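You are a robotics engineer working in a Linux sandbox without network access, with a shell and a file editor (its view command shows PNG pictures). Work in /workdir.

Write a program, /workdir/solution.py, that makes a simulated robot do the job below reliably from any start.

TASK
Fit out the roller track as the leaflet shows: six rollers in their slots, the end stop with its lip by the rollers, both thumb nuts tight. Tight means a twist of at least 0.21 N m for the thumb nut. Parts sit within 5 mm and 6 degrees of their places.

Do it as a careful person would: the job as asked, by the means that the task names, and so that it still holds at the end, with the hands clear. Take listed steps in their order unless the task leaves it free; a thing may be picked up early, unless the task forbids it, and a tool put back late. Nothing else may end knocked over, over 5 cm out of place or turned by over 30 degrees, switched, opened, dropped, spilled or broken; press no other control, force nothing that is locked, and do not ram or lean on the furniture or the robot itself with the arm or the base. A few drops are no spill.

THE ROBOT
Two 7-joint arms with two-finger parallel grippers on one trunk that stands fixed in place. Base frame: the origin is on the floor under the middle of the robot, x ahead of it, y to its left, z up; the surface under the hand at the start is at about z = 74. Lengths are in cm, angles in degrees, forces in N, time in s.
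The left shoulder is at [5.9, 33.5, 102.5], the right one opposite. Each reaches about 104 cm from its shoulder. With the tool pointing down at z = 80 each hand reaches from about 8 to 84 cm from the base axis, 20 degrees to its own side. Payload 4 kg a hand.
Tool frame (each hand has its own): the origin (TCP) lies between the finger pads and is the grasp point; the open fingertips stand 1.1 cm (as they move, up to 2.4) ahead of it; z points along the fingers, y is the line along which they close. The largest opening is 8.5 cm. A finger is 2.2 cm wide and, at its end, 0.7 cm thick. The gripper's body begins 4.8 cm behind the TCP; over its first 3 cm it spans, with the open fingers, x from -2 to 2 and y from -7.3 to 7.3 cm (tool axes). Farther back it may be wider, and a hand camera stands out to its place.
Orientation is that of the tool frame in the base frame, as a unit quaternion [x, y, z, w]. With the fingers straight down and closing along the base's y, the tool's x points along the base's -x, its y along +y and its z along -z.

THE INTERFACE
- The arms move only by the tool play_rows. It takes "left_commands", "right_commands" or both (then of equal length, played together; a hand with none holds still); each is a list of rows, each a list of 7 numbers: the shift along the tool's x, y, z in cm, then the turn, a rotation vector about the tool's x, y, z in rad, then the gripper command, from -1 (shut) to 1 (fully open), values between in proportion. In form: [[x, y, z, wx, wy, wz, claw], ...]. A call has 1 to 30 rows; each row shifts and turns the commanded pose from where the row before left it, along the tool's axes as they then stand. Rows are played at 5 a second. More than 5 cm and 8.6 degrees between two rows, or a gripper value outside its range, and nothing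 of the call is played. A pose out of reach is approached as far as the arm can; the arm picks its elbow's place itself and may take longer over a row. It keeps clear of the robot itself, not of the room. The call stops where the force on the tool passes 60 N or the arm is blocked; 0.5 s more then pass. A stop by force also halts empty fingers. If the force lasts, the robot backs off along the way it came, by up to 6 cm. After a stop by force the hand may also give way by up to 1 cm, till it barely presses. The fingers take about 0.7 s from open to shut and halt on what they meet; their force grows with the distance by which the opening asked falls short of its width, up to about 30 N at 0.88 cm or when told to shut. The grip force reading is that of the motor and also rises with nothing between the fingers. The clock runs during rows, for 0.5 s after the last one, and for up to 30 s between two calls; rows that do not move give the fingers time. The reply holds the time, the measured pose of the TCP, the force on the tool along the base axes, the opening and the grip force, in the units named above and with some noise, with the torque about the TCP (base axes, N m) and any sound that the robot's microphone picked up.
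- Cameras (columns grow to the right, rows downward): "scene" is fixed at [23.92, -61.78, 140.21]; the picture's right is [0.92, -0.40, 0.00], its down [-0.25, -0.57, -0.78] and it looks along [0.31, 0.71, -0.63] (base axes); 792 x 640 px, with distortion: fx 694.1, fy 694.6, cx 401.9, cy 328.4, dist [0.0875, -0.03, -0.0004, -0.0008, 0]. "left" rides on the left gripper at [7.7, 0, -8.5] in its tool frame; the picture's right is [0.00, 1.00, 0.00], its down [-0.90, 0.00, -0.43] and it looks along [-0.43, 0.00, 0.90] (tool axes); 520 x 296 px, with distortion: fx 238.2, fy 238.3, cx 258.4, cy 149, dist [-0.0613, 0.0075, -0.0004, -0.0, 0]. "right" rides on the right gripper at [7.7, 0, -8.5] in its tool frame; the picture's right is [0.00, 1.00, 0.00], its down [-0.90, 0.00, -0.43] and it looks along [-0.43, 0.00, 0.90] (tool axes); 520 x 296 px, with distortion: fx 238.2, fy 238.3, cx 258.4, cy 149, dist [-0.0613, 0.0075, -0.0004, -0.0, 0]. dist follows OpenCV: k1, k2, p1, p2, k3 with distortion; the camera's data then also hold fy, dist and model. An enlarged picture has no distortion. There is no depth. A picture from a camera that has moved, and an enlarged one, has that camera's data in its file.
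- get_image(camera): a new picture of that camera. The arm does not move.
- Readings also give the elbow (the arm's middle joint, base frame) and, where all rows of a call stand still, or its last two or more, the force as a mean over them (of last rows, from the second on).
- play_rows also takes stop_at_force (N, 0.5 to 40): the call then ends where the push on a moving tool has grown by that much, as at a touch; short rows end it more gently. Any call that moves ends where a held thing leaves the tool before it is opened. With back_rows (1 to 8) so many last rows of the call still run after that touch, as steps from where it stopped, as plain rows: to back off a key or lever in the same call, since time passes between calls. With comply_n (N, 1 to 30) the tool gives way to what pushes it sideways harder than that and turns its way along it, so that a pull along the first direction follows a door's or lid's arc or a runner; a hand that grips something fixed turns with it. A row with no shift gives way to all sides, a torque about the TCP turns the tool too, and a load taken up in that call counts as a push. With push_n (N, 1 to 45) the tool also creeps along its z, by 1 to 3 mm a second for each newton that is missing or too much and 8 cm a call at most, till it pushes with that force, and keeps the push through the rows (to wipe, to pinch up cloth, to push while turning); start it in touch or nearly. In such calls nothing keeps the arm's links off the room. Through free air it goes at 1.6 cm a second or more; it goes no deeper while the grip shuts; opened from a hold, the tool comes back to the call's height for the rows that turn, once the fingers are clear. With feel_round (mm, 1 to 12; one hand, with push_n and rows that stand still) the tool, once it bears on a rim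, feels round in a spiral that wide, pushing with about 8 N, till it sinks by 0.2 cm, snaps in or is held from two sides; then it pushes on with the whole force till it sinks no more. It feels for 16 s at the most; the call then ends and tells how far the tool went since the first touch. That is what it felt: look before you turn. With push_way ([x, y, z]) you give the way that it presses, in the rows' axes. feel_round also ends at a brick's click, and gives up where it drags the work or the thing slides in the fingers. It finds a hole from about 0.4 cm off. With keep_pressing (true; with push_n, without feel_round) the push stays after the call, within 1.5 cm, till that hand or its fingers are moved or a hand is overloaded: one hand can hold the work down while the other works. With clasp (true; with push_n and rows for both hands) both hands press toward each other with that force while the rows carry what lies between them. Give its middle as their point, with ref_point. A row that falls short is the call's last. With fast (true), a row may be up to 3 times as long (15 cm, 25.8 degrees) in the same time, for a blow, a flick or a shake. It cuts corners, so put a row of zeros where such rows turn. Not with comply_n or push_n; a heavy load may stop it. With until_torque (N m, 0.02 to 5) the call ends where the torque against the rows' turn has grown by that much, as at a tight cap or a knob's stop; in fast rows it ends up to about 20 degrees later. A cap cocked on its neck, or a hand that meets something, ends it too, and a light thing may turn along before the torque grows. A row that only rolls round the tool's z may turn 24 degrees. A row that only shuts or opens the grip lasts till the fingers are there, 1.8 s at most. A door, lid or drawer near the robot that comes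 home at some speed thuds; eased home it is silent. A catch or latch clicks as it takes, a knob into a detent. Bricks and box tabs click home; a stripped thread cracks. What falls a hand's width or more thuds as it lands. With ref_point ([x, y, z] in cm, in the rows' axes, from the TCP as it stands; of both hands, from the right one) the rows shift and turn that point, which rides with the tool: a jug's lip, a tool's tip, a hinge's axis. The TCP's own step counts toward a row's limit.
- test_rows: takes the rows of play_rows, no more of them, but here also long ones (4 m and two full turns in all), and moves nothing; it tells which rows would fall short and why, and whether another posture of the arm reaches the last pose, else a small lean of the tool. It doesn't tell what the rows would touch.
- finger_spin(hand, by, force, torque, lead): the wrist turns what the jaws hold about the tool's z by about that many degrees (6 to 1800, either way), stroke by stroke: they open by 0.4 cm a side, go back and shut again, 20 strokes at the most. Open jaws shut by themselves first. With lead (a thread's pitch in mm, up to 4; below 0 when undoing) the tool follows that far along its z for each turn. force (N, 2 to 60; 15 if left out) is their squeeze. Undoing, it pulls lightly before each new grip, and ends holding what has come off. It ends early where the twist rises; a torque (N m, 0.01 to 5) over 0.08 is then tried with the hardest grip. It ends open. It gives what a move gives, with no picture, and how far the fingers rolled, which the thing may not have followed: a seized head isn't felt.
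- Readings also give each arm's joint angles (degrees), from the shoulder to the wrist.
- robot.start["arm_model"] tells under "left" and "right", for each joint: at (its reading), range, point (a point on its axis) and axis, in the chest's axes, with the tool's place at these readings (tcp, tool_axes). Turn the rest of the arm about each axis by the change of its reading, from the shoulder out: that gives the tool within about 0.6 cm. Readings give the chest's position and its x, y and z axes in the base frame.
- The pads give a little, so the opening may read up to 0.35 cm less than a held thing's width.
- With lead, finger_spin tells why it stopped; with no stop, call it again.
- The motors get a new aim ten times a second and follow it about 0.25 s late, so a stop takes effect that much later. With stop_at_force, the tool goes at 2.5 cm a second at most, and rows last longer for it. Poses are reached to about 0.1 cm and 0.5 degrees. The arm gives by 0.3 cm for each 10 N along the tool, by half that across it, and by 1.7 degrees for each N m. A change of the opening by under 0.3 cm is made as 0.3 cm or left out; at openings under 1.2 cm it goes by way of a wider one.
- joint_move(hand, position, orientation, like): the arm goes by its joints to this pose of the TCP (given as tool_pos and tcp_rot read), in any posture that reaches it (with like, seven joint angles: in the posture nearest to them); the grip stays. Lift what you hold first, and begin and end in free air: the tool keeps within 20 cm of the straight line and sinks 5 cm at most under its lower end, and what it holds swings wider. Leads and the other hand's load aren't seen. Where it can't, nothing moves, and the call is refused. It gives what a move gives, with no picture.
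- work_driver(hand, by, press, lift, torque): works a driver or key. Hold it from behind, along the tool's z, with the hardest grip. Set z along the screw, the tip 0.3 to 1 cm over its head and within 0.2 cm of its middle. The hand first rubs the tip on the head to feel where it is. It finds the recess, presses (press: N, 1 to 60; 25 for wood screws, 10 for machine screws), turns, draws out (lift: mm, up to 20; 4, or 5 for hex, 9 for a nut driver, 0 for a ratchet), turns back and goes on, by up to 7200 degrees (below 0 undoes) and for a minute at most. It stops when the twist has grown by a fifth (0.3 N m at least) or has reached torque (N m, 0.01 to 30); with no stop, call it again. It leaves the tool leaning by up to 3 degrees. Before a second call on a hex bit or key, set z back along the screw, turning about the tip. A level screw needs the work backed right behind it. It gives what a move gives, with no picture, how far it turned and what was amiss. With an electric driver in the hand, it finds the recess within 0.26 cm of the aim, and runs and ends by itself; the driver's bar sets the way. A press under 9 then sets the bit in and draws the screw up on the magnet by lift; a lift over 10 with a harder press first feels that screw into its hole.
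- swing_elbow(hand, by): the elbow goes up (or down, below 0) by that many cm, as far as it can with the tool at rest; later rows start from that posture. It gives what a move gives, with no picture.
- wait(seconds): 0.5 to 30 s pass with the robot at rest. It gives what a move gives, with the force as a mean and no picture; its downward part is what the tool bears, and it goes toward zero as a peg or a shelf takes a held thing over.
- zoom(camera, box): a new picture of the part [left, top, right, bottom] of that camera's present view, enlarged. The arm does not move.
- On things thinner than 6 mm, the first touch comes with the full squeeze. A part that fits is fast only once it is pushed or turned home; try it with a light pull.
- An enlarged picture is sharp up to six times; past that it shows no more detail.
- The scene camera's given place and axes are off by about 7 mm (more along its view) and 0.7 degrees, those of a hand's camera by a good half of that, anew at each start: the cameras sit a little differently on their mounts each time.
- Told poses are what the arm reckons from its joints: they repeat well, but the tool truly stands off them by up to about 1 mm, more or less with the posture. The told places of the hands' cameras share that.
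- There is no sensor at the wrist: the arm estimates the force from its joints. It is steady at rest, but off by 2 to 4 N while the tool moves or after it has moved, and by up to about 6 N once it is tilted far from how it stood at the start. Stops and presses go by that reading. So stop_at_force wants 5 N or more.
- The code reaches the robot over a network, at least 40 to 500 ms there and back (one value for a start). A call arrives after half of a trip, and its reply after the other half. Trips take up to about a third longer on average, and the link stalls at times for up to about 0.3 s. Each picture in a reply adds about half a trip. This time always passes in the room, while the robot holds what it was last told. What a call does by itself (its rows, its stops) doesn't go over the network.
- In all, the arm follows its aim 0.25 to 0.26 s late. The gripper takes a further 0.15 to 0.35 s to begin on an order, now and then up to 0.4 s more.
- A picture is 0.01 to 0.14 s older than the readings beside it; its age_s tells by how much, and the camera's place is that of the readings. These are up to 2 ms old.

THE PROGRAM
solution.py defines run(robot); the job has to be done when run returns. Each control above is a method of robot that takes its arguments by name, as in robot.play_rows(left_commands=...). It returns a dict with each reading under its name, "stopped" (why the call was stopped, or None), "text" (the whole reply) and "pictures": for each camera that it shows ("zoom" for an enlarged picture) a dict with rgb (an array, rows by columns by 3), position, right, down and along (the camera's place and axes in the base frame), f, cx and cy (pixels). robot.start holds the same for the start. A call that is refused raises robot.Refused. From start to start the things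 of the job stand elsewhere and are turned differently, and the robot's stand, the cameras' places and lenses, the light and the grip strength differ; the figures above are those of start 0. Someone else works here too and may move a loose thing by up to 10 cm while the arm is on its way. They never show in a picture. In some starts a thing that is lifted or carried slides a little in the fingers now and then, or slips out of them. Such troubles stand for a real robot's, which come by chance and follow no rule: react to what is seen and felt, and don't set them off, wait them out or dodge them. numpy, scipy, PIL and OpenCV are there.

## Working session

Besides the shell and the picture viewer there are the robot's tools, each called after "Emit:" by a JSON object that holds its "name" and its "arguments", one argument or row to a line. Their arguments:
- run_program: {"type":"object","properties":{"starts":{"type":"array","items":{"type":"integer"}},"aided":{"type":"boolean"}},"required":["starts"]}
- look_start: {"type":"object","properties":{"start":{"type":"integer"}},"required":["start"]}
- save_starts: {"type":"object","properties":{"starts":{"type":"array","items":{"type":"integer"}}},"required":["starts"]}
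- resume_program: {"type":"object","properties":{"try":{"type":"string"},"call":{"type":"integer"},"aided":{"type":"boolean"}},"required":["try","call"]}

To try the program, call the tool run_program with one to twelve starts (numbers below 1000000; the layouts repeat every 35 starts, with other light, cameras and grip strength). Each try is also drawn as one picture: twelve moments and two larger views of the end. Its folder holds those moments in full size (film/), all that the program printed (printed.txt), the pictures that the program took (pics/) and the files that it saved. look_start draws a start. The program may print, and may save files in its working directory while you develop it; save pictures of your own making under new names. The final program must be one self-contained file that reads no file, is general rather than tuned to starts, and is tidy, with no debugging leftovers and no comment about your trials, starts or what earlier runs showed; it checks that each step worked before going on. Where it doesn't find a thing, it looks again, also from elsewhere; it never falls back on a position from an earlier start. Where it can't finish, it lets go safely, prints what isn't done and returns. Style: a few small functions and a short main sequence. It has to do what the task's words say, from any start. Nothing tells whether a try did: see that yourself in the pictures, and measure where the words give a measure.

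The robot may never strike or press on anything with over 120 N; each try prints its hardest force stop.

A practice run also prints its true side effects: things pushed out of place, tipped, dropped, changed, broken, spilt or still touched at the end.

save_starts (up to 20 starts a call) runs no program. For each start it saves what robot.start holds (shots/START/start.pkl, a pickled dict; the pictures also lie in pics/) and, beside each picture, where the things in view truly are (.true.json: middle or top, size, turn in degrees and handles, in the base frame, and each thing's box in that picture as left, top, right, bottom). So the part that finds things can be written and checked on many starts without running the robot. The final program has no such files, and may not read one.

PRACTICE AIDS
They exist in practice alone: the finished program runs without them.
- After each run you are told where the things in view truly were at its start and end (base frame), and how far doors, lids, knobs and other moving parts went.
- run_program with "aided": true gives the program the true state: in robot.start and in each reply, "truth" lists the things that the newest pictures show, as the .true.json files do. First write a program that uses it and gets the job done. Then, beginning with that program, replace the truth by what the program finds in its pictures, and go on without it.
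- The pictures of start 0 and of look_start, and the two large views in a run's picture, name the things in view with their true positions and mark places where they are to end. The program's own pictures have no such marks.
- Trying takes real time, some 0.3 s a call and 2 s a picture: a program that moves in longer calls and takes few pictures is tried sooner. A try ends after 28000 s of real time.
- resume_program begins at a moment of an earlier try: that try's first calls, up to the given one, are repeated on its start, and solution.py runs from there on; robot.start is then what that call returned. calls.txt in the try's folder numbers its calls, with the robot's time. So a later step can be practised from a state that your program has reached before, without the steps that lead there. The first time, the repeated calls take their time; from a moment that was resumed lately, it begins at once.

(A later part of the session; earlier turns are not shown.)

Emit:
{"name": "run_program", "arguments": {
  "starts": [0],
  "aided": true
}}

```text
start 0: the program ran to its end; ended at 8 s after 15 calls; force stops 0; side effects: none; picture: runs/004_start0/film.png
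truly, at the start (base frame, cm): steel roller middle [55.2, -23.2, 76.3], turned 94.0 degrees; steel roller middle [60.2, 45.5, 76.3], turned 69.0 degrees; steel roller middle [55.6, -29.4, 76.3], turned 94.0 degrees; rubber roller middle [58.0, 39.7, 76.3], turned 69.0 degrees; steel roller middle [55.8, 33.9, 76.3], turned 69.0 degrees; rubber roller middle [54.8, -17.0, 76.3], turned 94.0 degrees; end stop middle [75.1, 16.8, 76.5], turned 13.0 degrees; thumb nut middle [58.0, 11.9, 74.8], turned -157.0 degrees; thumb nut middle [72.0, -16.2, 74.8], turned -47.0 degrees; roller board middle [55.2, -23.2, 74.6], turned -86.0 degrees; tape hub middle [55.3, -40.6, 76.4], turned 90.0 degrees; roller board middle [58.0, 39.7, 74.6], turned -111.0 degrees
truly, at the end (base frame, cm): steel roller middle [55.2, -23.2, 76.3], turned 94.0 degrees; steel roller middle [60.2, 45.5, 76.3], turned 69.0 degrees; steel roller middle [55.6, -29.4, 76.3], turned 94.0 degrees; rubber roller middle [58.0, 39.7, 76.3], turned 69.0 degrees; steel roller middle [55.8, 33.9, 76.3], turned 69.0 degrees; rubber roller middle [54.8, -17.0, 76.3], turned 94.0 degrees; end stop middle [75.1, 16.8, 76.5], turned 13.0 degrees; thumb nut middle [58.0, 11.9, 74.8], turned -157.0 degrees; thumb nut middle [72.0, -16.2, 74.8], turned -47.0 degrees; roller board middle [55.2, -23.2, 74.6], turned -86.0 degrees; tape hub middle [55.3, -40.6, 76.4], turned 90.0 degrees; roller board middle [58.0, 39.7, 74.6], turned -111.0 degrees
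3.09 times; it has an f, cx and cy of its own', 'truth', 'pictures'])
[590, 410, 640, 450] {'position': array([ 23.92, -61.78, 140.21]), 'right': array([ 0.916 , -0.4012,  0.    ]), 'down': array([-0.2517, -0.5745, -0.7788]), 'along': array([ 0.3125,  0.7134, -0.6272]), 'f': 10978.1, 'cx': -2944.6, 'cy': -1273.0, 'age_s': 0.093, 'rgb': (639, 792, 3)} dict_keys(['stopped', 'text', '15.82 times; it has an f, cx and cy of its own', 'truth', 'pictures'])
2.23 times; it has an f, cx and cy of its own
{'position': array([ 35.23,  16.76, 114.75]), 'right': array([ 1.e-04,  1.e+00, -8.e-04]), 'down': array([9.027e-01, 3.000e-04, 4.302e-01]), 'along': array([ 4.302e-01, -8.000e-04, -9.027e-01]), 'f': 531.6, 'cx': 313.8, 'cy': 110.7, 'age_s': 0.085, 'rgb': (295, 520, 3)}
{'position': array([ 35.23,  16.76, 114.75]), 'right': array([ 1.e-04,  1.e+00, -8.e-04]), 'down': array([9.027e-01, 3.000e-04, 4.302e-01]), 'along': array([ 4.302e-01, -8.000e-04, -9.027e-01]), 'f': 216.3, 'cx': 258.1, 'cy': 148.3, 'age_s': 0.089, 'rgb': (295, 520, 3)}
taken
clock: 7.9
left_tool_pos: [42.91, 16.56, 107.39]
left_tcp_rot: [-0.001, 1.0, 0.0, 0.001]
left_force: [0.0, 0.3, -0.1]
left_ft_torque: [0.04, 0.08, -0.03]
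left_finger_gap: 8.52
left_finger_force: 0.1
left_joint angles: [-11.6, 19.0, -49.6, 85.4, 14.5, 82.2, 141.6]
left_elbow: [18.8, 36.41, 142.39]
right_tool_pos: [43.44, -15.03, 107.68]
right_tcp_rot: [0.001, 1.0, 0.001, 0.0]
right_force: [0.0, -0.1, 0.0]
right_ft_torque: [0.0, 0.0, 0.0]
right_finger_gap: 8.52
right_finger_force: 0.0
right_joint angles: [-4.0, 18.9, -41.5, 83.0, 12.4, 82.8, 142.4]
right_elbow: [19.1, -34.62, 142.41]
left joints allow a turn about the tool's z of: [80.0, -330.0]
chest position: [-0.02, -0.01, 102.47]
chest axes: [[1.0, 0.0, 0.0], [0.0, 1.0, 0.0], [0.0, 0.0, 1.0]] dict_keys(['stopped', 'text', 'clock', 'left_tool_pos', 'left_tcp_rot', 'left_force', 'left_ft_torque', 'left_finger_gap', 'left_finger_force', 'left_joint angles', 'left_elbow', 'right_tool_pos', 'right_tcp_rot', 'right_force', 'right_ft_torque', 'right_finger_gap', 'right_finger_force', 'right_joint angles', 'right_elbow', "left joints allow a turn about the tool's z of", 'chest position', 'chest axes', 'truth', 'pictures']) dict_keys([])
left hand would fall short: row 2 (row 2: joint 4 at its end (1 is at the shoulder); short by 26.9 cm and 0.0 degrees; no clear posture reaches the last pose from here) dict_keys(['stopped', 'text', 'left hand would fall short', 'truth', 'pictures'])
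```

```bash
cd /workdir/runs/004_start0; ls . pics film; cat calls.txt; head -c 3500 printed.txt
```

```text
.:
calls.txt
film
film.png
pics
printed.txt
solution.py

film:
00_0s.png
01_0s.png
02_0s.png
03_5s.png
04_5s.png
05_5s.png
06_5s.png
07_5s.png
08_5s.png
09_8s.png
10_8s.png
11_8s.png

pics:
000_left.json
000_left.png
000_right.json
000_right.png
000_scene.json
000_scene.png
001_zoom.json
001_zoom.png
002_zoom.json
002_zoom.png
003_zoom.json
003_zoom.png
004_zoom.json
004_zoom.png
005_zoom.json
005_zoom.png
006_zoom.json
006_zoom.png
007_zoom.json
007_zoom.png
008_zoom.json
008_zoom.png
009_zoom.json
009_zoom.png
010_zoom.json
010_zoom.png
012_zoom.json
012_zoom.png
013_zoom.json
013_zoom.png
014_left.json
014_left.png
1 0.2 s zoom
2 0.8 s zoom
3 1.3 s zoom
4 1.9 s zoom
5 2.4 s zoom
6 2.9 s zoom
7 3.5 s zoom
8 4.1 s zoom
9 4.6 s zoom
10 5.1 s zoom
11 5.7 s zoom
12 6.2 s zoom
13 6.7 s get_image
14 7.9 s play_rows
15 8.2 s test_rows
[{'name': 'steel roller', 'centre': [55.2, -23.2, 76.3], 'size': [3.0, 3.0, 16.0], 'yaw': 94.0, 'tilt': 90, 'foot_top_z': [74.5, 78.0]}, {'name': 'steel roller', 'centre': [60.2, 45.5, 76.3], 'size': [3.0, 3.0, 16.0], 'yaw': 69.0, 'tilt': 90, 'foot_top_z': [74.5, 78.0]}, {'name': 'steel roller', 'centre': [55.6, -29.4, 76.3], 'size': [3.0, 3.0, 16.0], 'yaw': 94.0, 'tilt': 90, 'foot_top_z': [74.5, 78.0]}, {'name': 'rubber roller', 'centre': [58.0, 39.7, 76.3], 'size': [3.1, 3.1, 16.0], 'yaw': 69.0, 'tilt': 90, 'foot_top_z': [74.5, 78.1]}, {'name': 'steel roller', 'centre': [55.8, 33.9, 76.3], 'size': [3.0, 3.0, 16.0], 'yaw': 69.0, 'tilt': 90, 'foot_top_z': [74.5, 78.0]}, {'name': 'rubber roller', 'centre': [54.8, -17.0, 76.3], 'size': [3.1, 3.1, 16.0], 'yaw': 94.0, 'tilt': 90, 'foot_top_z': [74.5, 78.1]}, {'name': 'end stop', 'centre': [75.1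, 16.8, 76.5], 'size': [4.0, 19.0, 5.0], 'yaw': 13.0, 'tilt': 0, 'foot_top_z': [74.0, 79.0]}, {'name': 'thumb nut', 'centre': [58.0, 11.9, 74.8], 'size': [3.0, 3.0, 1.6], 'yaw': -157.0, 'tilt': 0, 'foot_top_z': [74.0, 75.6]}, {'name': 'thumb nut', 'centre': [72.0, -16.2, 74.8], 'size': [3.0, 3.0, 1.6], 'yaw': -47.0, 'tilt': 0, 'foot_top_z': [74.0, 75.6]}, {'name': 'roller board', 'centre': [55.2, -23.2, 74.6], 'size': [16.4, 17.0, 1.3], 'yaw': -86.0, 'tilt': 0, 'foot_top_z': [74.0, 75.3]}, {'name': 'tape hub', 'centre': [55.3, -40.6, 76.4], 'size': [7.5, 7.5, 4.2], 'yaw': 90.0, 'tilt': 0, 'foot_top_z': [74.3, 78.5]}, {'name': 'roller board', 'centre': [58.0, 39.7, 74.6], 'size': [16.4, 17.0, 1.3], 'yaw': -111.0, 'tilt': 0, 'foot_top_z': [74.0, 75.3]}]
['Refused', '__class__', '__delattr__', '__dict__', '__dir__', '__doc__', '__eq__', '__firstlineno__', '__format__', '__ge__', '__getattr__', '__getattribute__', '__getstate__', '__gt__', '__hash__', '__init__', '__init_subclass__', '__le__', '__lt__', '__module__', '__ne__', '__new__', '__reduce__', '__reduce_ex__', '__repr__', '__setattr__', '__sizeof__', '__static_attributes__', '__str__', '__subclasshook__', '__weakref__', '_answer', '_n', 'start']
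[480, 60, 792, 390] {'position': array([ 23.92, -61.78, 140.21]), 'right': array([ 0.916 , -0.4012,  0.    ]), 'down': array([-0.2517, -0.5745, -0.7788]), 'along': array([ 0.3125,  0.7134, -0.6272]), 'f': 1359.3, 'cx': 7.3, 'cy': 518.2, 'age_s': 0.105, 'rgb': (639, 792, 3)} dict_keys(['stopped', 'text', '1.96 times; it has an f, cx and cy of its own', 'truth', 'pictures'])
[540, 80, 700, 220] {'position': array([ 23.92, -61.78, 140.21]), 'right': array([ 0.916 , -0.4012,  0.    ]), 'down': array([-0.2517, -0.5745, -0.7788]), 'along': array([ 0.3125,  0.7134, -0.6272]), 'f': 3204.3, 'cx': -596.3, 'cy': 1130.4, 'age_s': 0.099, 'rgb': (639, 792, 3)} dict_keys(['stopped', 'text', '4.62 times; it has an f, cx and cy of its own', 'truth', 'pictures'])
[640, 130, 792, 280] {'position': array([ 23.92, -61.78, 140.21]), 'right': array([ 0.916 , -0.4012,  0.    ]), 'down': array([-0.2517, -0.5745, -0.7788]), 'along': array([ 0.3125,  0.7134, -0.6272]), 'f': 2994.6, 'cx': -932.9, 'cy': 842.1, 'age_s': 0.114, 'rgb': (639, 792, 3)} dict_keys(['stopped', 'text', '4.31 times; it has an f, cx and cy of its own', 'truth', 'pictures'])
[490, 160, 630, 300] {'position': array([ 23.92, -61.78, 140.21]), 'right': array([ 0.916 , -0.4012,  0.    ]), 'down': array([-0.2517, -0.5745, -0.7788]), 'along': array([ 0.3125,  0.7134, -0.6272]), 'f': 3187.6, 'cx': -324.6, 'cy': 767.7, 'age_s': 0.095, 'rgb': (639, 792, 3)} dict_keys(['st
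```

View /workdir/runs/004_start0/film.png

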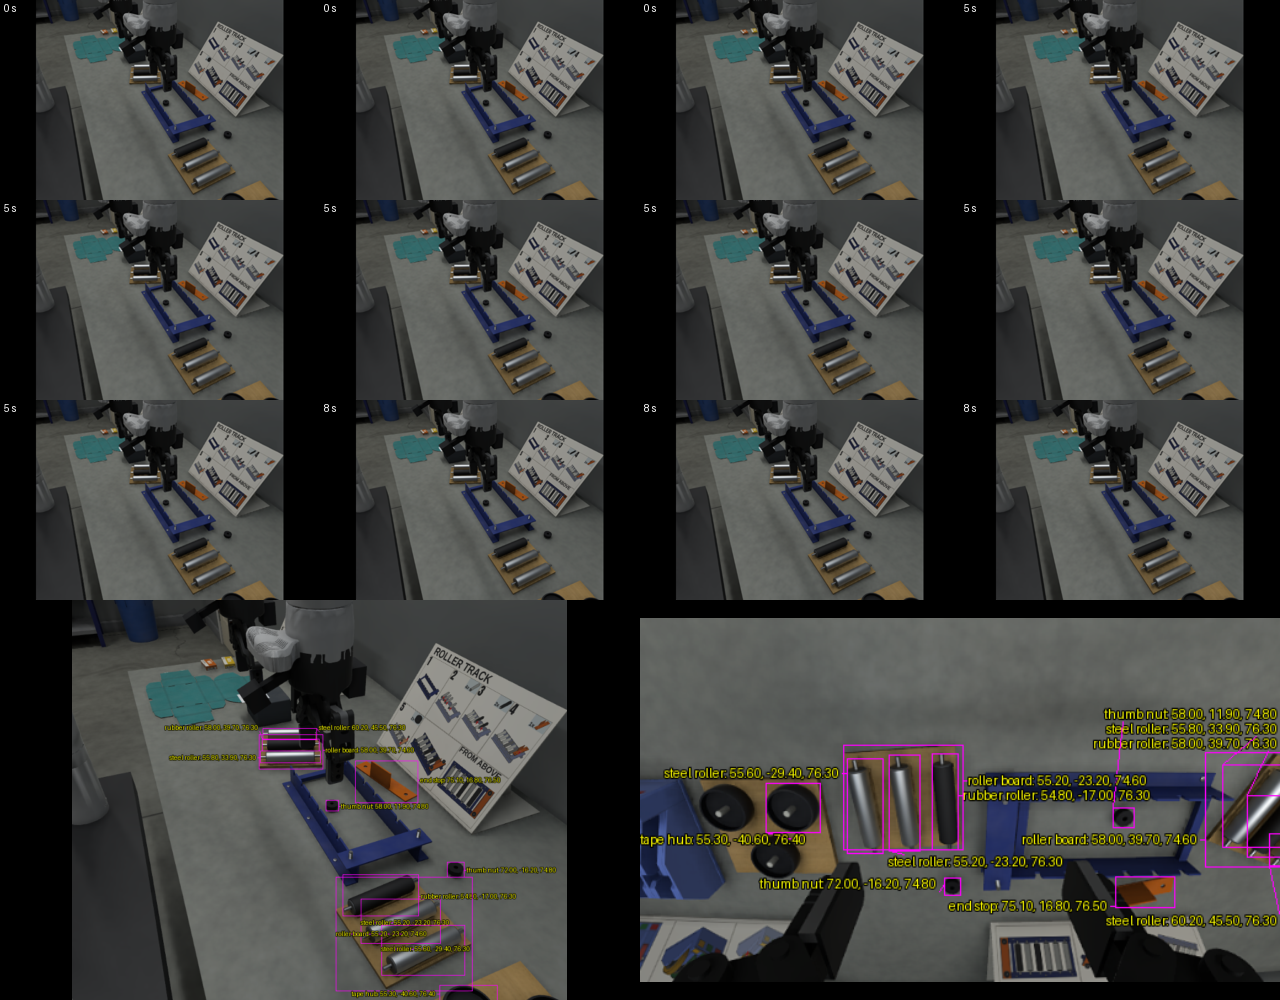

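```bash
cd /workdir; cat > dev/mo.py <<'E'
import sys,cv2,numpy as np
# usage: mo.py out cols scale files...
out,cols,sc=sys.argv[1],int(sys.argv[2]),float(sys.argv[3])
ims=[]
for f in sys.argv[4:]:
    im=cv2.imread(f)
    im=cv2.resize(im,None,fx=sc,fy=sc,interpolation=cv2.INTER_AREA if sc<1 else cv2.INTER_CUBIC)
    cv2.putText(im,'/'.join(f.split('/')[-3:]).replace('/pics','').replace('.png',''),(3,14),0,.45,(0,255,255),1)
    ims.append(im)
H=max(i.shape[0] for i in ims);W=max(i.shape[1] for i in ims)
ims=[np.pad(i,((0,H-i.shape[0]),(0,W-i.shape[1]),(0,0))) for i in ims]
while len(ims)%cols: ims.append(ims[0]*0)
cv2.imwrite(out,np.vstack([np.hstack(ims[i:i+cols]) for i in range(0,len(ims),cols)]))
E
P=runs/004_start0/pics; python3 dev/mo.py dev/a.png 2 1 $P/00[2-5]_zoom.png;python3 dev/mo.py dev/b.png 2 1 $P/00[6-9]_zoom.png
```

```text
(no output)
```

View /workdir/dev/a.png

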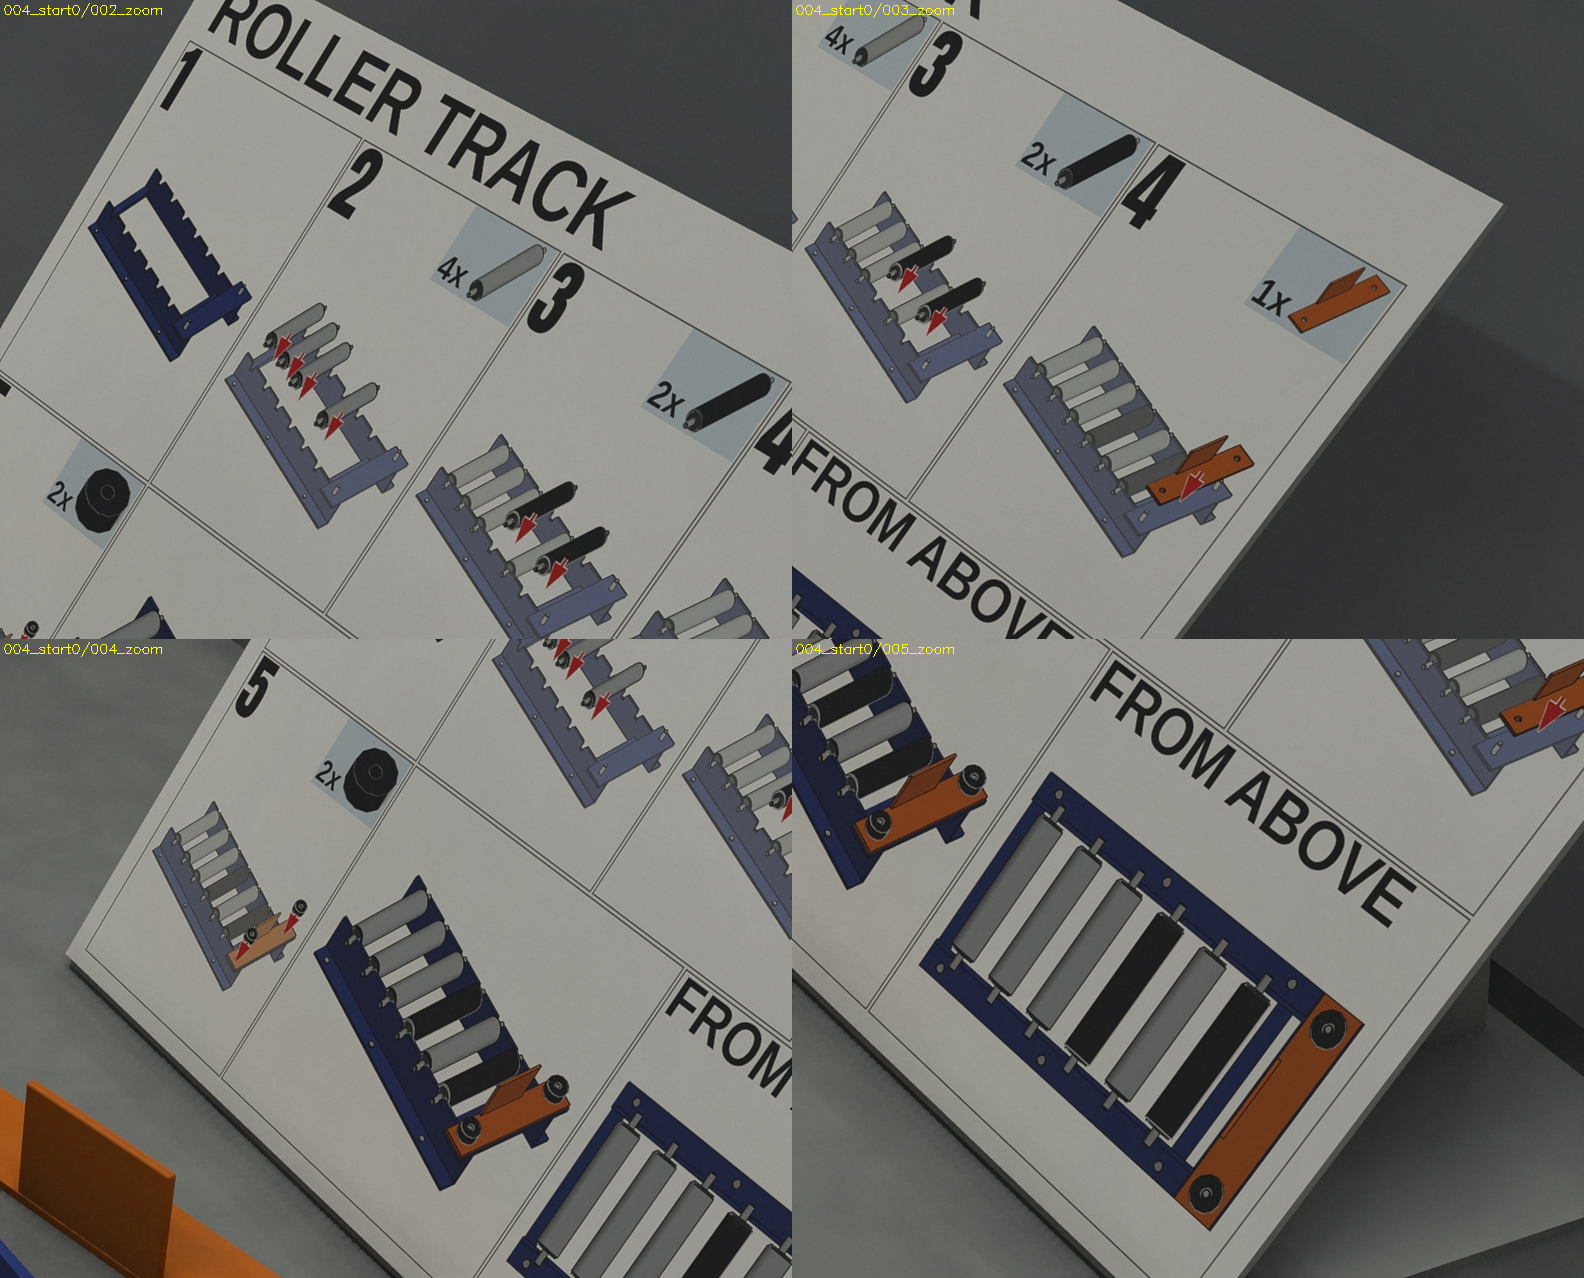

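View /workdir/dev/b.png

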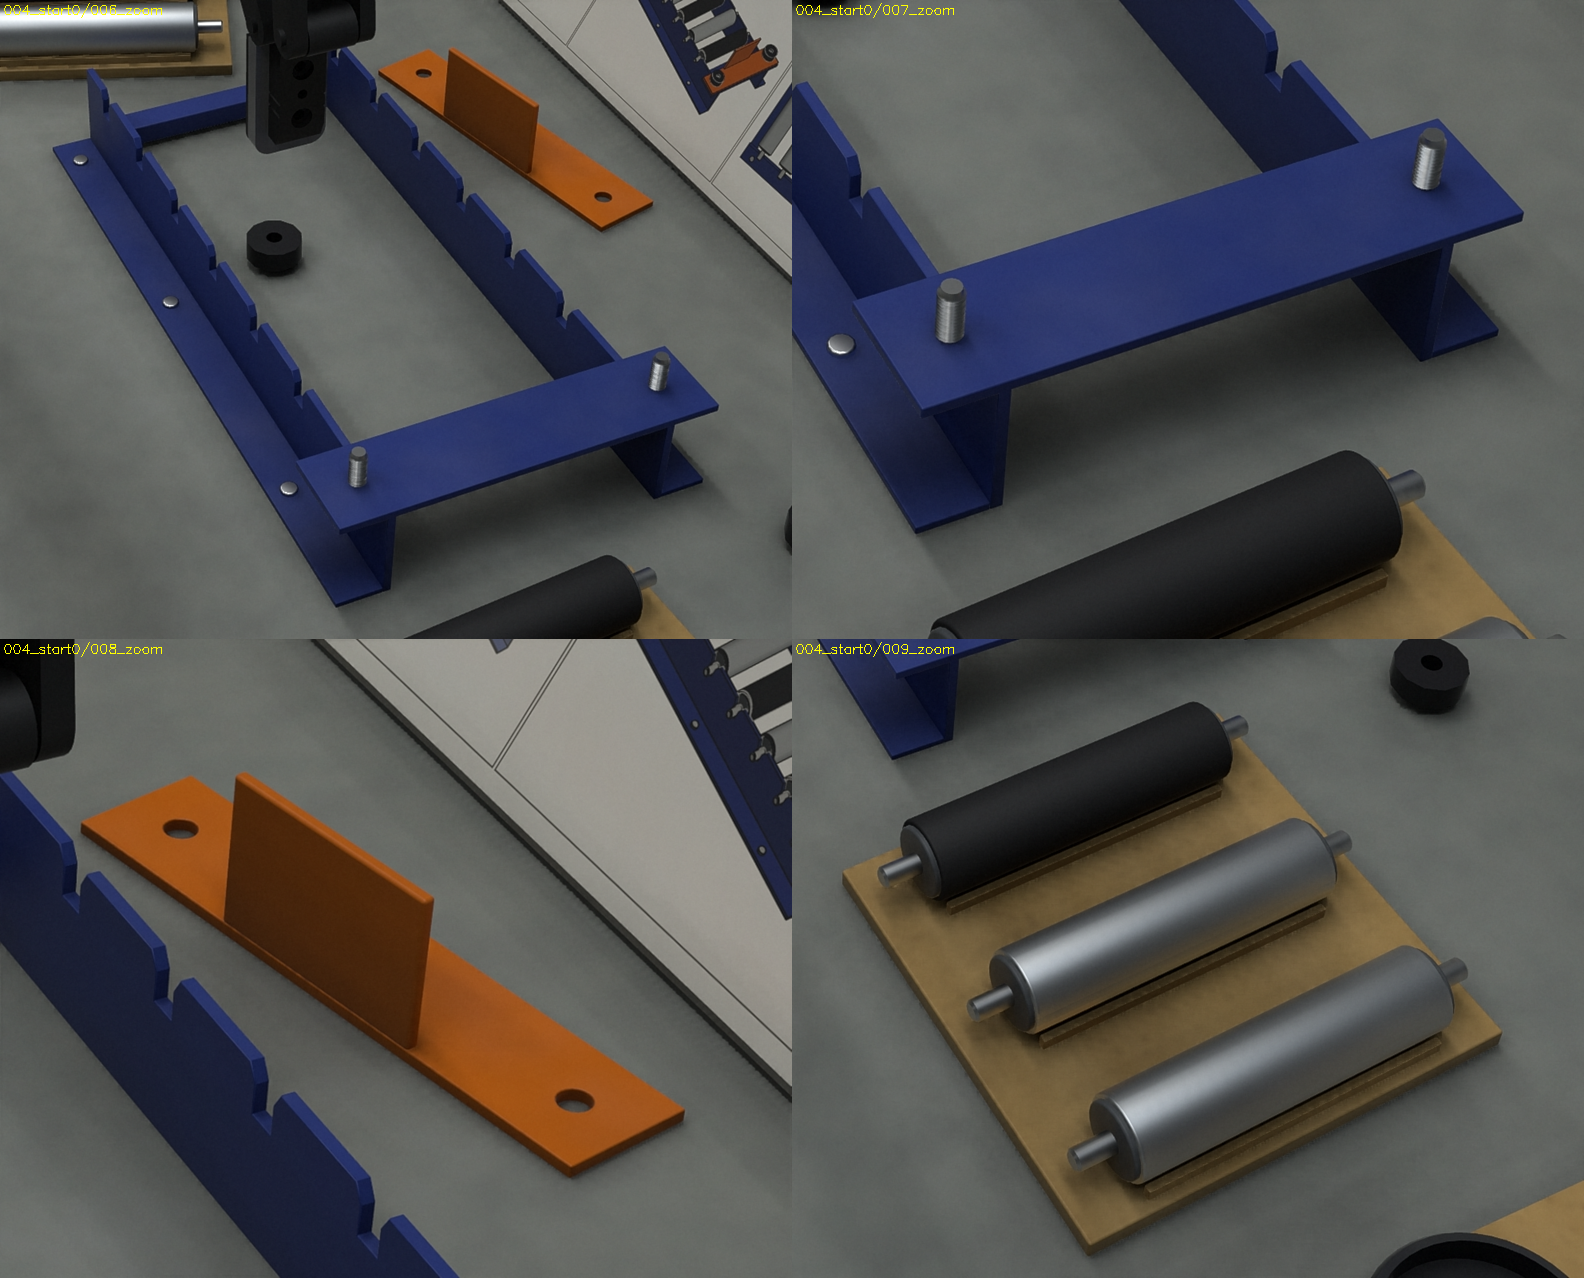

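```bash
cd /workdir; cat > dev/leaf.py <<'E'
import pickle,cv2,numpy as np,json
for s in (4,10,34):
  for c in ['scene','left','right']:
    for t in json.load(open(f'shots/{s}/pics/000_{c}.true.json'))['things']:
        if 'leaflet' in t['name']: print(s,c,t)
ims=[]
for s in range(35):
    d=pickle.load(open(f'shots/{s}/start.pkl','rb'))
    p=d['pictures']['scene']
    # leaflet plane rectification, rough
    o=np.array([83,5,74.]); up=np.array([np.sin(.35),0,np.cos(.35)]); rt=np.array([0,-1.,0])
    u,v=np.meshgrid(np.arange(-5,35,.1),np.arange(22,-3,-.1))
    P=o+u[...,None]*rt+v[...,None]*up-p['position']+np.array([0,10,0])
    z=P@p['along']
    X=(p['cx']+p['f']*(P@p['right'])/z).astype('f4');Y=(p['cy']+p['f']*(P@p['down'])/z).astype('f4')
    im=cv2.remap(p['rgb'][:,:,::-1],X,Y,cv2.INTER_CUBIC)
    im=np.clip(im*1.5,0,255).astype('u1')
    cv2.putText(im,str(s),(5,25),0,1,(0,255,255),2)
    ims.append(im)
cv2.imwrite('dev/a.png',np.vstack([np.hstack(ims[i*5:i*5+5]) for i in range(7)]))
E
python3 dev/leaf.py
```

```text
4 scene {'name': 'roller track leaflet', 'centre': [90.3, 15.6, 87.3], 'size': [42.0, 19.3, 26.5], 'yaw': -89.0, 'tilt': 0, 'foot_top_z': [74.0, 100.5], 'box': [439, 5, 732, 308]}
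4 left {'name': 'roller track leaflet', 'centre': [90.3, 15.6, 87.3], 'size': [42.0, 19.3, 26.5], 'yaw': -89.0, 'tilt': 0, 'foot_top_z': [74.0, 100.5], 'box': [137, 236, 339, 308]}
4 right {'name': 'roller track leaflet', 'centre': [90.3, 15.6, 87.3], 'size': [42.0, 19.3, 26.5], 'yaw': -89.0, 'tilt': 0, 'foot_top_z': [74.0, 100.5], 'box': [332, 223, 526, 308]}
10 scene {'name': 'roller track leaflet', 'centre': [86.4, 11.4, 87.3], 'size': [42.0, 19.3, 26.5], 'yaw': -86.0, 'tilt': 0, 'foot_top_z': [74.0, 100.5], 'box': [117, 14, 463, 361]}
10 left {'name': 'roller track leaflet', 'centre': [86.4, 11.4, 87.3], 'size': [42.0, 19.3, 26.5], 'yaw': -86.0, 'tilt': 0, 'foot_top_z': [74.0, 100.5], 'box': [145, 211, 357, 308]}
10 right {'name': 'roller track leaflet', 'centre': [86.4, 11.4, 87.3], 'size': [42.0, 19.3, 26.5], 'yaw': -86.0, 'tilt': 0, 'foot_top_z': [74.0, 100.5], 'box': [311, 213, 526, 309]}
34 scene {'name': 'roller track leaflet', 'centre': [87.7, 15.8, 87.3], 'size': [42.0, 19.3, 26.5], 'yaw': -91.0, 'tilt': 0, 'foot_top_z': [74.0, 100.5], 'box': [88, 149, 343, 451]}
34 left {'name': 'roller track leaflet', 'centre': [87.7, 15.8, 87.3], 'size': [42.0, 19.3, 26.5], 'yaw': -91.0, 'tilt': 0, 'foot_top_z': [74.0, 100.5], 'box': [120, 227, 364, 308]}
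34 right {'name': 'roller track leaflet', 'centre': [87.7, 15.8, 87.3], 'size': [42.0, 19.3, 26.5], 'yaw': -91.0, 'tilt': 0, 'foot_top_z': [74.0, 100.5], 'box': [346, 231, 526, 308]}
```

View /workdir/dev/a.png

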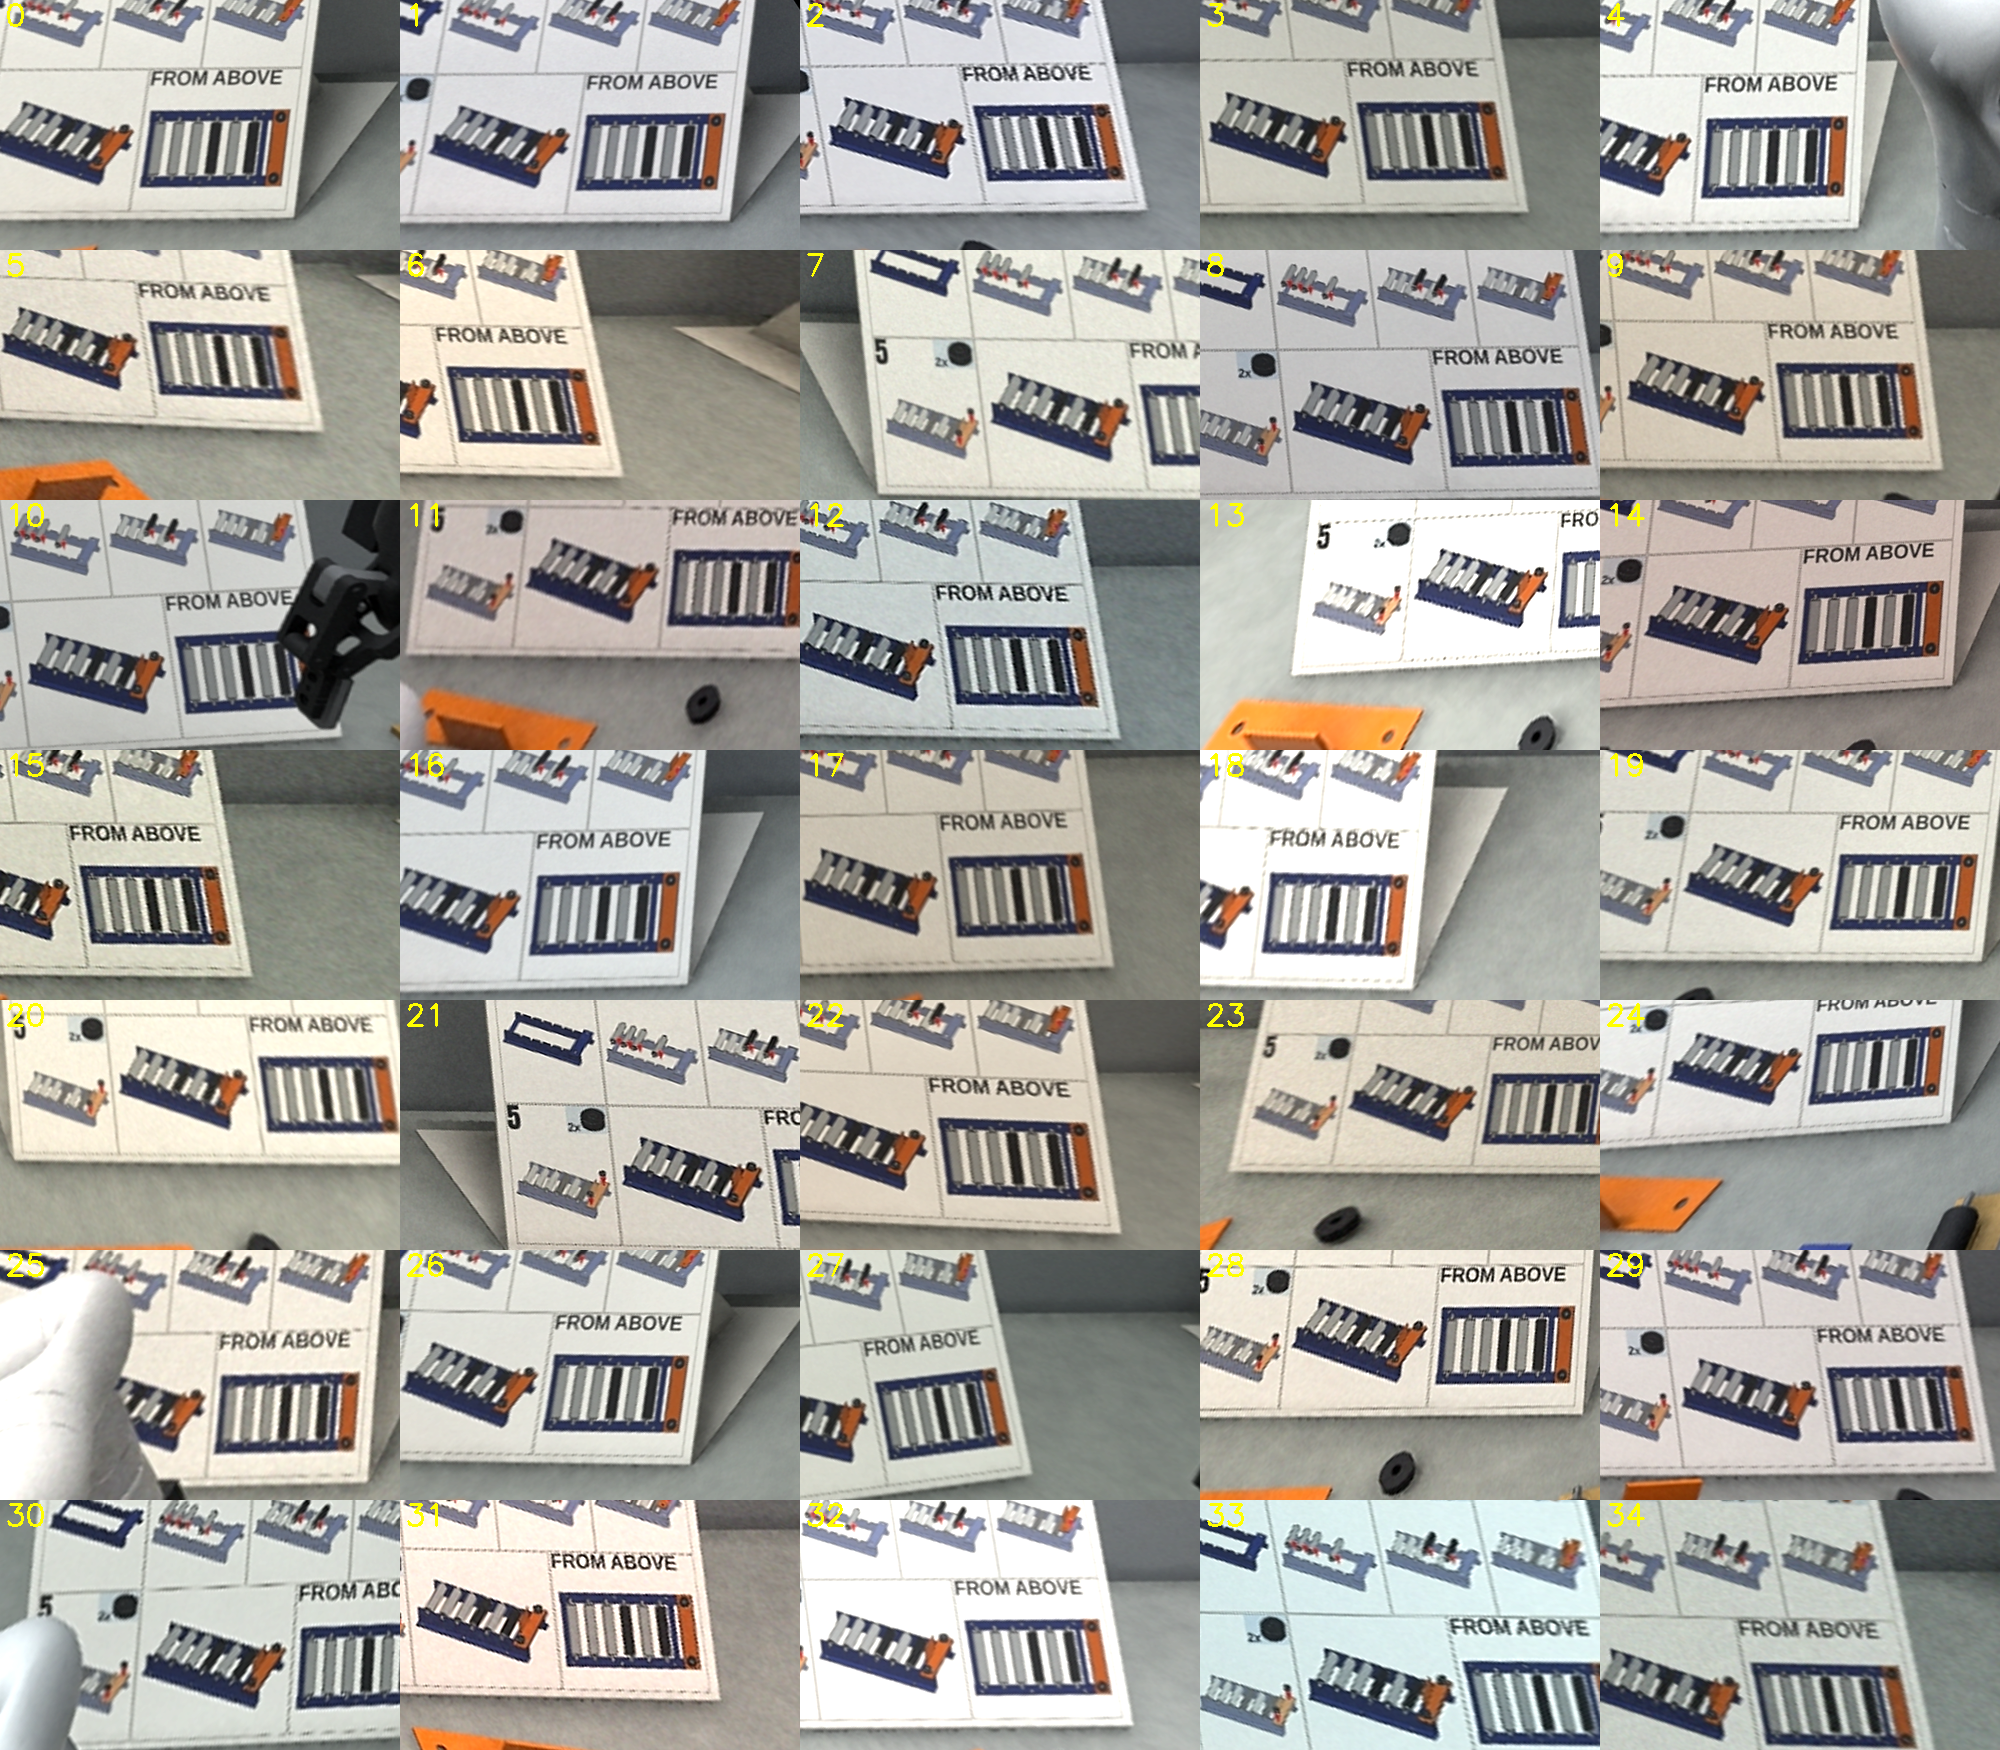

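```bash
cd /workdir
python3 - <<'E'
import pickle,numpy as np,json
from scipy.spatial.transform import Rotation as R
np.set_printoptions(precision=3,suppress=True,linewidth=200)
for s in range(0,35,4):
    d=pickle.load(open(f'shots/{s}/start.pkl','rb'))
    o=[]
    for h in ('left','right'):
        p=d['pictures'][h]; T=R.from_quat(d[h+'_tcp_rot']).as_matrix()
        o+= [T.T@(p['position']-d[h+'_tool_pos']), T.T@p['along'],p['f'],p['cx'],p['cy']]
    print(s,*o,p['dist'][:2],p['rgb'].shape,d['chest position'])
z=set()
for s in range(35):
    for t in json.load(open(f'shots/{s}/pics/000_scene.true.json'))['things']:
        if t['name'] in('thumb nut','end stop','steel roller'): z.add((t['name'],tuple(t['foot_top_z']),tuple(t['size'])))
print(z)
E
cat > dev/base.py <<'E'
import numpy as np, cv2, pickle
from scipy.spatial.transform import Rotation as Rot
DOWN=np.diag([-1.,1,-1])
def pose(yaw,pitch=0,roll=0):
    return Rot.from_euler('z',yaw,degrees=True).as_matrix()@DOWN@Rot.from_euler('yx',[pitch,roll],degrees=True).as_matrix()
class Hand:
    def __init__(s,robot,side):
        s.r,s.side=robot,side; s.read(robot.start); s.claw=1; s.yaw=0
    def read(s,r):
        s.last=r
        s.p=np.array(r[s.side+'_tool_pos']); s.R=Rot.from_quat(r[s.side+'_tcp_rot']).as_matrix(); return r
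    def go(s,p,yaw,pitch=0,step=4,**kw):
        p=np.array(p,float)
        R1=pose(yaw,pitch)
        Rz=Rot.from_euler('z',yaw-s.yaw,degrees=True).as_matrix()
        rest=Rot.from_matrix((Rz@s.R).T@R1).as_rotvec()
        n=int(max(1,np.ceil(np.linalg.norm(p-s.p)/step),np.ceil((abs(yaw-s.yaw)+np.degrees(np.linalg.norm(rest)))/8)))
        rows=[];P,R=s.p,s.R
        for i in range(1,n+1):
            t=i/n
            Pn=s.p+t*(p-s.p); Rn=Rot.from_euler('z',t*(yaw-s.yaw),degrees=True).as_matrix()@s.R@Rot.from_rotvec(t*rest).as_matrix()
            rows.append([*map(float,R.T@(Pn-P)),*map(float,Rot.from_matrix(R.T@Rn).as_rotvec()),s.claw]);P,R=Pn,Rn
        s.yaw=yaw
        for i in range(0,n,30):
            r=s.read(s.r.play_rows(**{s.side+'_commands':rows[i:i+30]},**kw))
        print(s.side,'go',p.round(2),yaw,pitch,'err',(s.p-p).round(2),np.degrees(Rot.from_matrix(s.R.T@R1).as_rotvec()).round(2),r['stopped'],r[s.side+'_joint angles'],r[s.side+'_force'])
        return r
    def grip(s,c,n=1):
        s.claw=c
        r=s.read(s.r.play_rows(**{s.side+'_commands':[[0,0,0,0,0,0,c]]*n}))
        print(s.side,'grip',c,r[s.side+'_finger_gap'],r[s.side+'_finger_force'],r['stopped'])
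        return r
    def snap(s):
        return s.r.get_image(camera=s.side)['pictures'][s.side]
    def zoom(s,ref,P,k):
        d=np.array(P,float)-ref['position'];z=d@ref['along']
        u,v=ref['cx']+ref['f']*(d@ref['right'])/z,ref['cy']+ref['f']*(d@ref['down'])/z
        w,h=260/k,148/k
        u=np.clip(u,w,520-w);v=np.clip(v,h,296-h)
        return s.r.zoom(camera=s.side,box=[int(u-w),int(v-h),int(u+w),int(v+h)])['pictures']['zoom']
E
cat dev/base.py > solution.py; cat >> solution.py <<'E'
def run(robot):
    L,Rr=Hand(robot,'left'),Hand(robot,'right')
    out=[]
    def look(h,T,dist,yaw,pitch,zs=()):
        R=pose(yaw,pitch); T=np.array(T,float)
        p=T-R@(np.array([7.7,0,-8.5])+dist*np.array([-.43,0,.903])+dist*np.array([.9,0,.43])*.1)
        h.go(p,yaw,pitch); h.go(p,yaw,pitch)
        ref=h.snap(); out.append((h.side,h.p,h.R,ref))
        for P,k in zs: out.append((h.side,h.p,h.R,h.zoom(ref,P,k)))
    L.go([40,45,105],60)
    A,B=(52.5,-8,79),(68,-8,79)
    look(Rr,(60,5,76),30,-10,0,[(A,4),(B,4),((53,20,76),3),((67,20,76),3)])
    look(Rr,(60,-2,76),26,-90,-15,[(A,4),(B,4)])
    look(Rr,(60,3,76),28,-180,0,[(A,4),(B,4),((53,20,76),3),((67,20,76),3)])
    look(Rr,(60,3,76),28,-180,20,[(A,4),(B,4),((53,5,78),4),((67,5,78),4)])
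    look(Rr,(58,-20,76),24,-180,0,[((55,-23,76),2),((72,-16,75),5)])
    look(Rr,(60,3,76),28,-260,0,[(A,4),(B,4)])
    Rr.go([40,-40,105],-180)
    look(L,(60,12,76),30,10,0,[((53,20,76),3),((67,20,76),3),((75,17,75),2.5)])
    look(L,(66,14,76),28,90,0,[((75,17,75),2),((58,12,75),5)])
    look(L,(60,12,76),28,180,0,[((53,20,76),3),((67,20,76),3),(A,4),(B,4)])
    look(L,(58,38,76),24,180,0,[((58,40,76),2)])
    pickle.dump(out,open('views.pkl','wb'))
E
```

```text
0 [ 7.66   0.205 -8.4  ] [-0.43  -0.001  0.903] 238.2 258.4 149.0 [ 7.75   0.051 -8.5  ] [-0.429 -0.001  0.903] 238.2 258.4 149.0 [-0.061  0.007] (296, 520, 3) [-0.02, -0.01, 102.47]
4 [ 7.887 -0.121 -8.374] [-0.431 -0.     0.902] 238.2 258.4 149.0 [ 7.693 -0.1   -8.505] [-0.43   0.     0.903] 238.2 258.4 149.0 [-0.061  0.007] (296, 520, 3) [-0.01, -0.01, 102.48]
8 [ 7.85  0.07 -8.38] [-0.431  0.     0.902] 238.2 258.4 149.0 [ 7.78 -0.04 -8.5 ] [-0.431  0.     0.902] 238.2 258.4 149.0 [-0.061  0.007] (296, 520, 3) [0.0, -0.0, 102.46]
12 [ 7.68  -0.215 -8.38 ] [-0.43   0.     0.903] 238.2 258.4 149.0 [ 7.64 -0.09 -8.49] [-0.431  0.001  0.902] 238.2 258.4 149.0 [-0.061  0.007] (296, 520, 3) [0.0, 0.0, 102.48]
16 [ 7.716 -0.116 -8.401] [-0.429 -0.001  0.903] 238.2 258.4 149.0 [ 7.61  -0.045 -8.5  ] [-0.429 -0.001  0.903] 238.2 258.4 149.0 [-0.061  0.007] (296, 520, 3) [0.01, 0.01, 102.48]
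20 [ 7.53 -0.09 -8.39] [-0.43   0.001  0.903] 238.2 258.4 149.0 [ 7.617  0.015 -8.465] [-0.43  -0.     0.903] 238.2 258.4 149.0 [-0.061  0.007] (296, 520, 3) [-0.01, -0.01, 102.48]
24 [ 7.86   0.093 -8.41 ] [-0.43   0.001  0.903] 238.2 258.4 149.0 [ 7.763 -0.033 -8.516] [-0.43   0.001  0.903] 238.2 258.4 149.0 [-0.061  0.007] (296, 520, 3) [0.0, 0.01, 102.48]
28 [ 7.62  0.21 -8.38] [-0.431 -0.     0.902] 238.2 258.4 149.0 [ 7.76   0.102 -8.49 ] [-0.431 -0.001  0.903] 238.2 258.4 149.0 [-0.061  0.007] (296, 520, 3) [-0.0, 0.0, 102.49]
32 [ 7.81   0.202 -8.38 ] [-0.431 -0.     0.903] 238.2 258.4 149.0 [ 7.8  -0.01 -8.51] [-0.431  0.001  0.903] 238.2 258.4 149.0 [-0.061  0.007] (296, 520, 3) [0.01, -0.0, 102.48]
{('end stop', (74.0, 79.0), (4.0, 19.0, 5.0)), ('steel roller', (74.5, 78.0), (3.0, 3.0, 16.0)), ('thumb nut', (74.0, 75.6), (3.0, 3.0, 1.6))}
```

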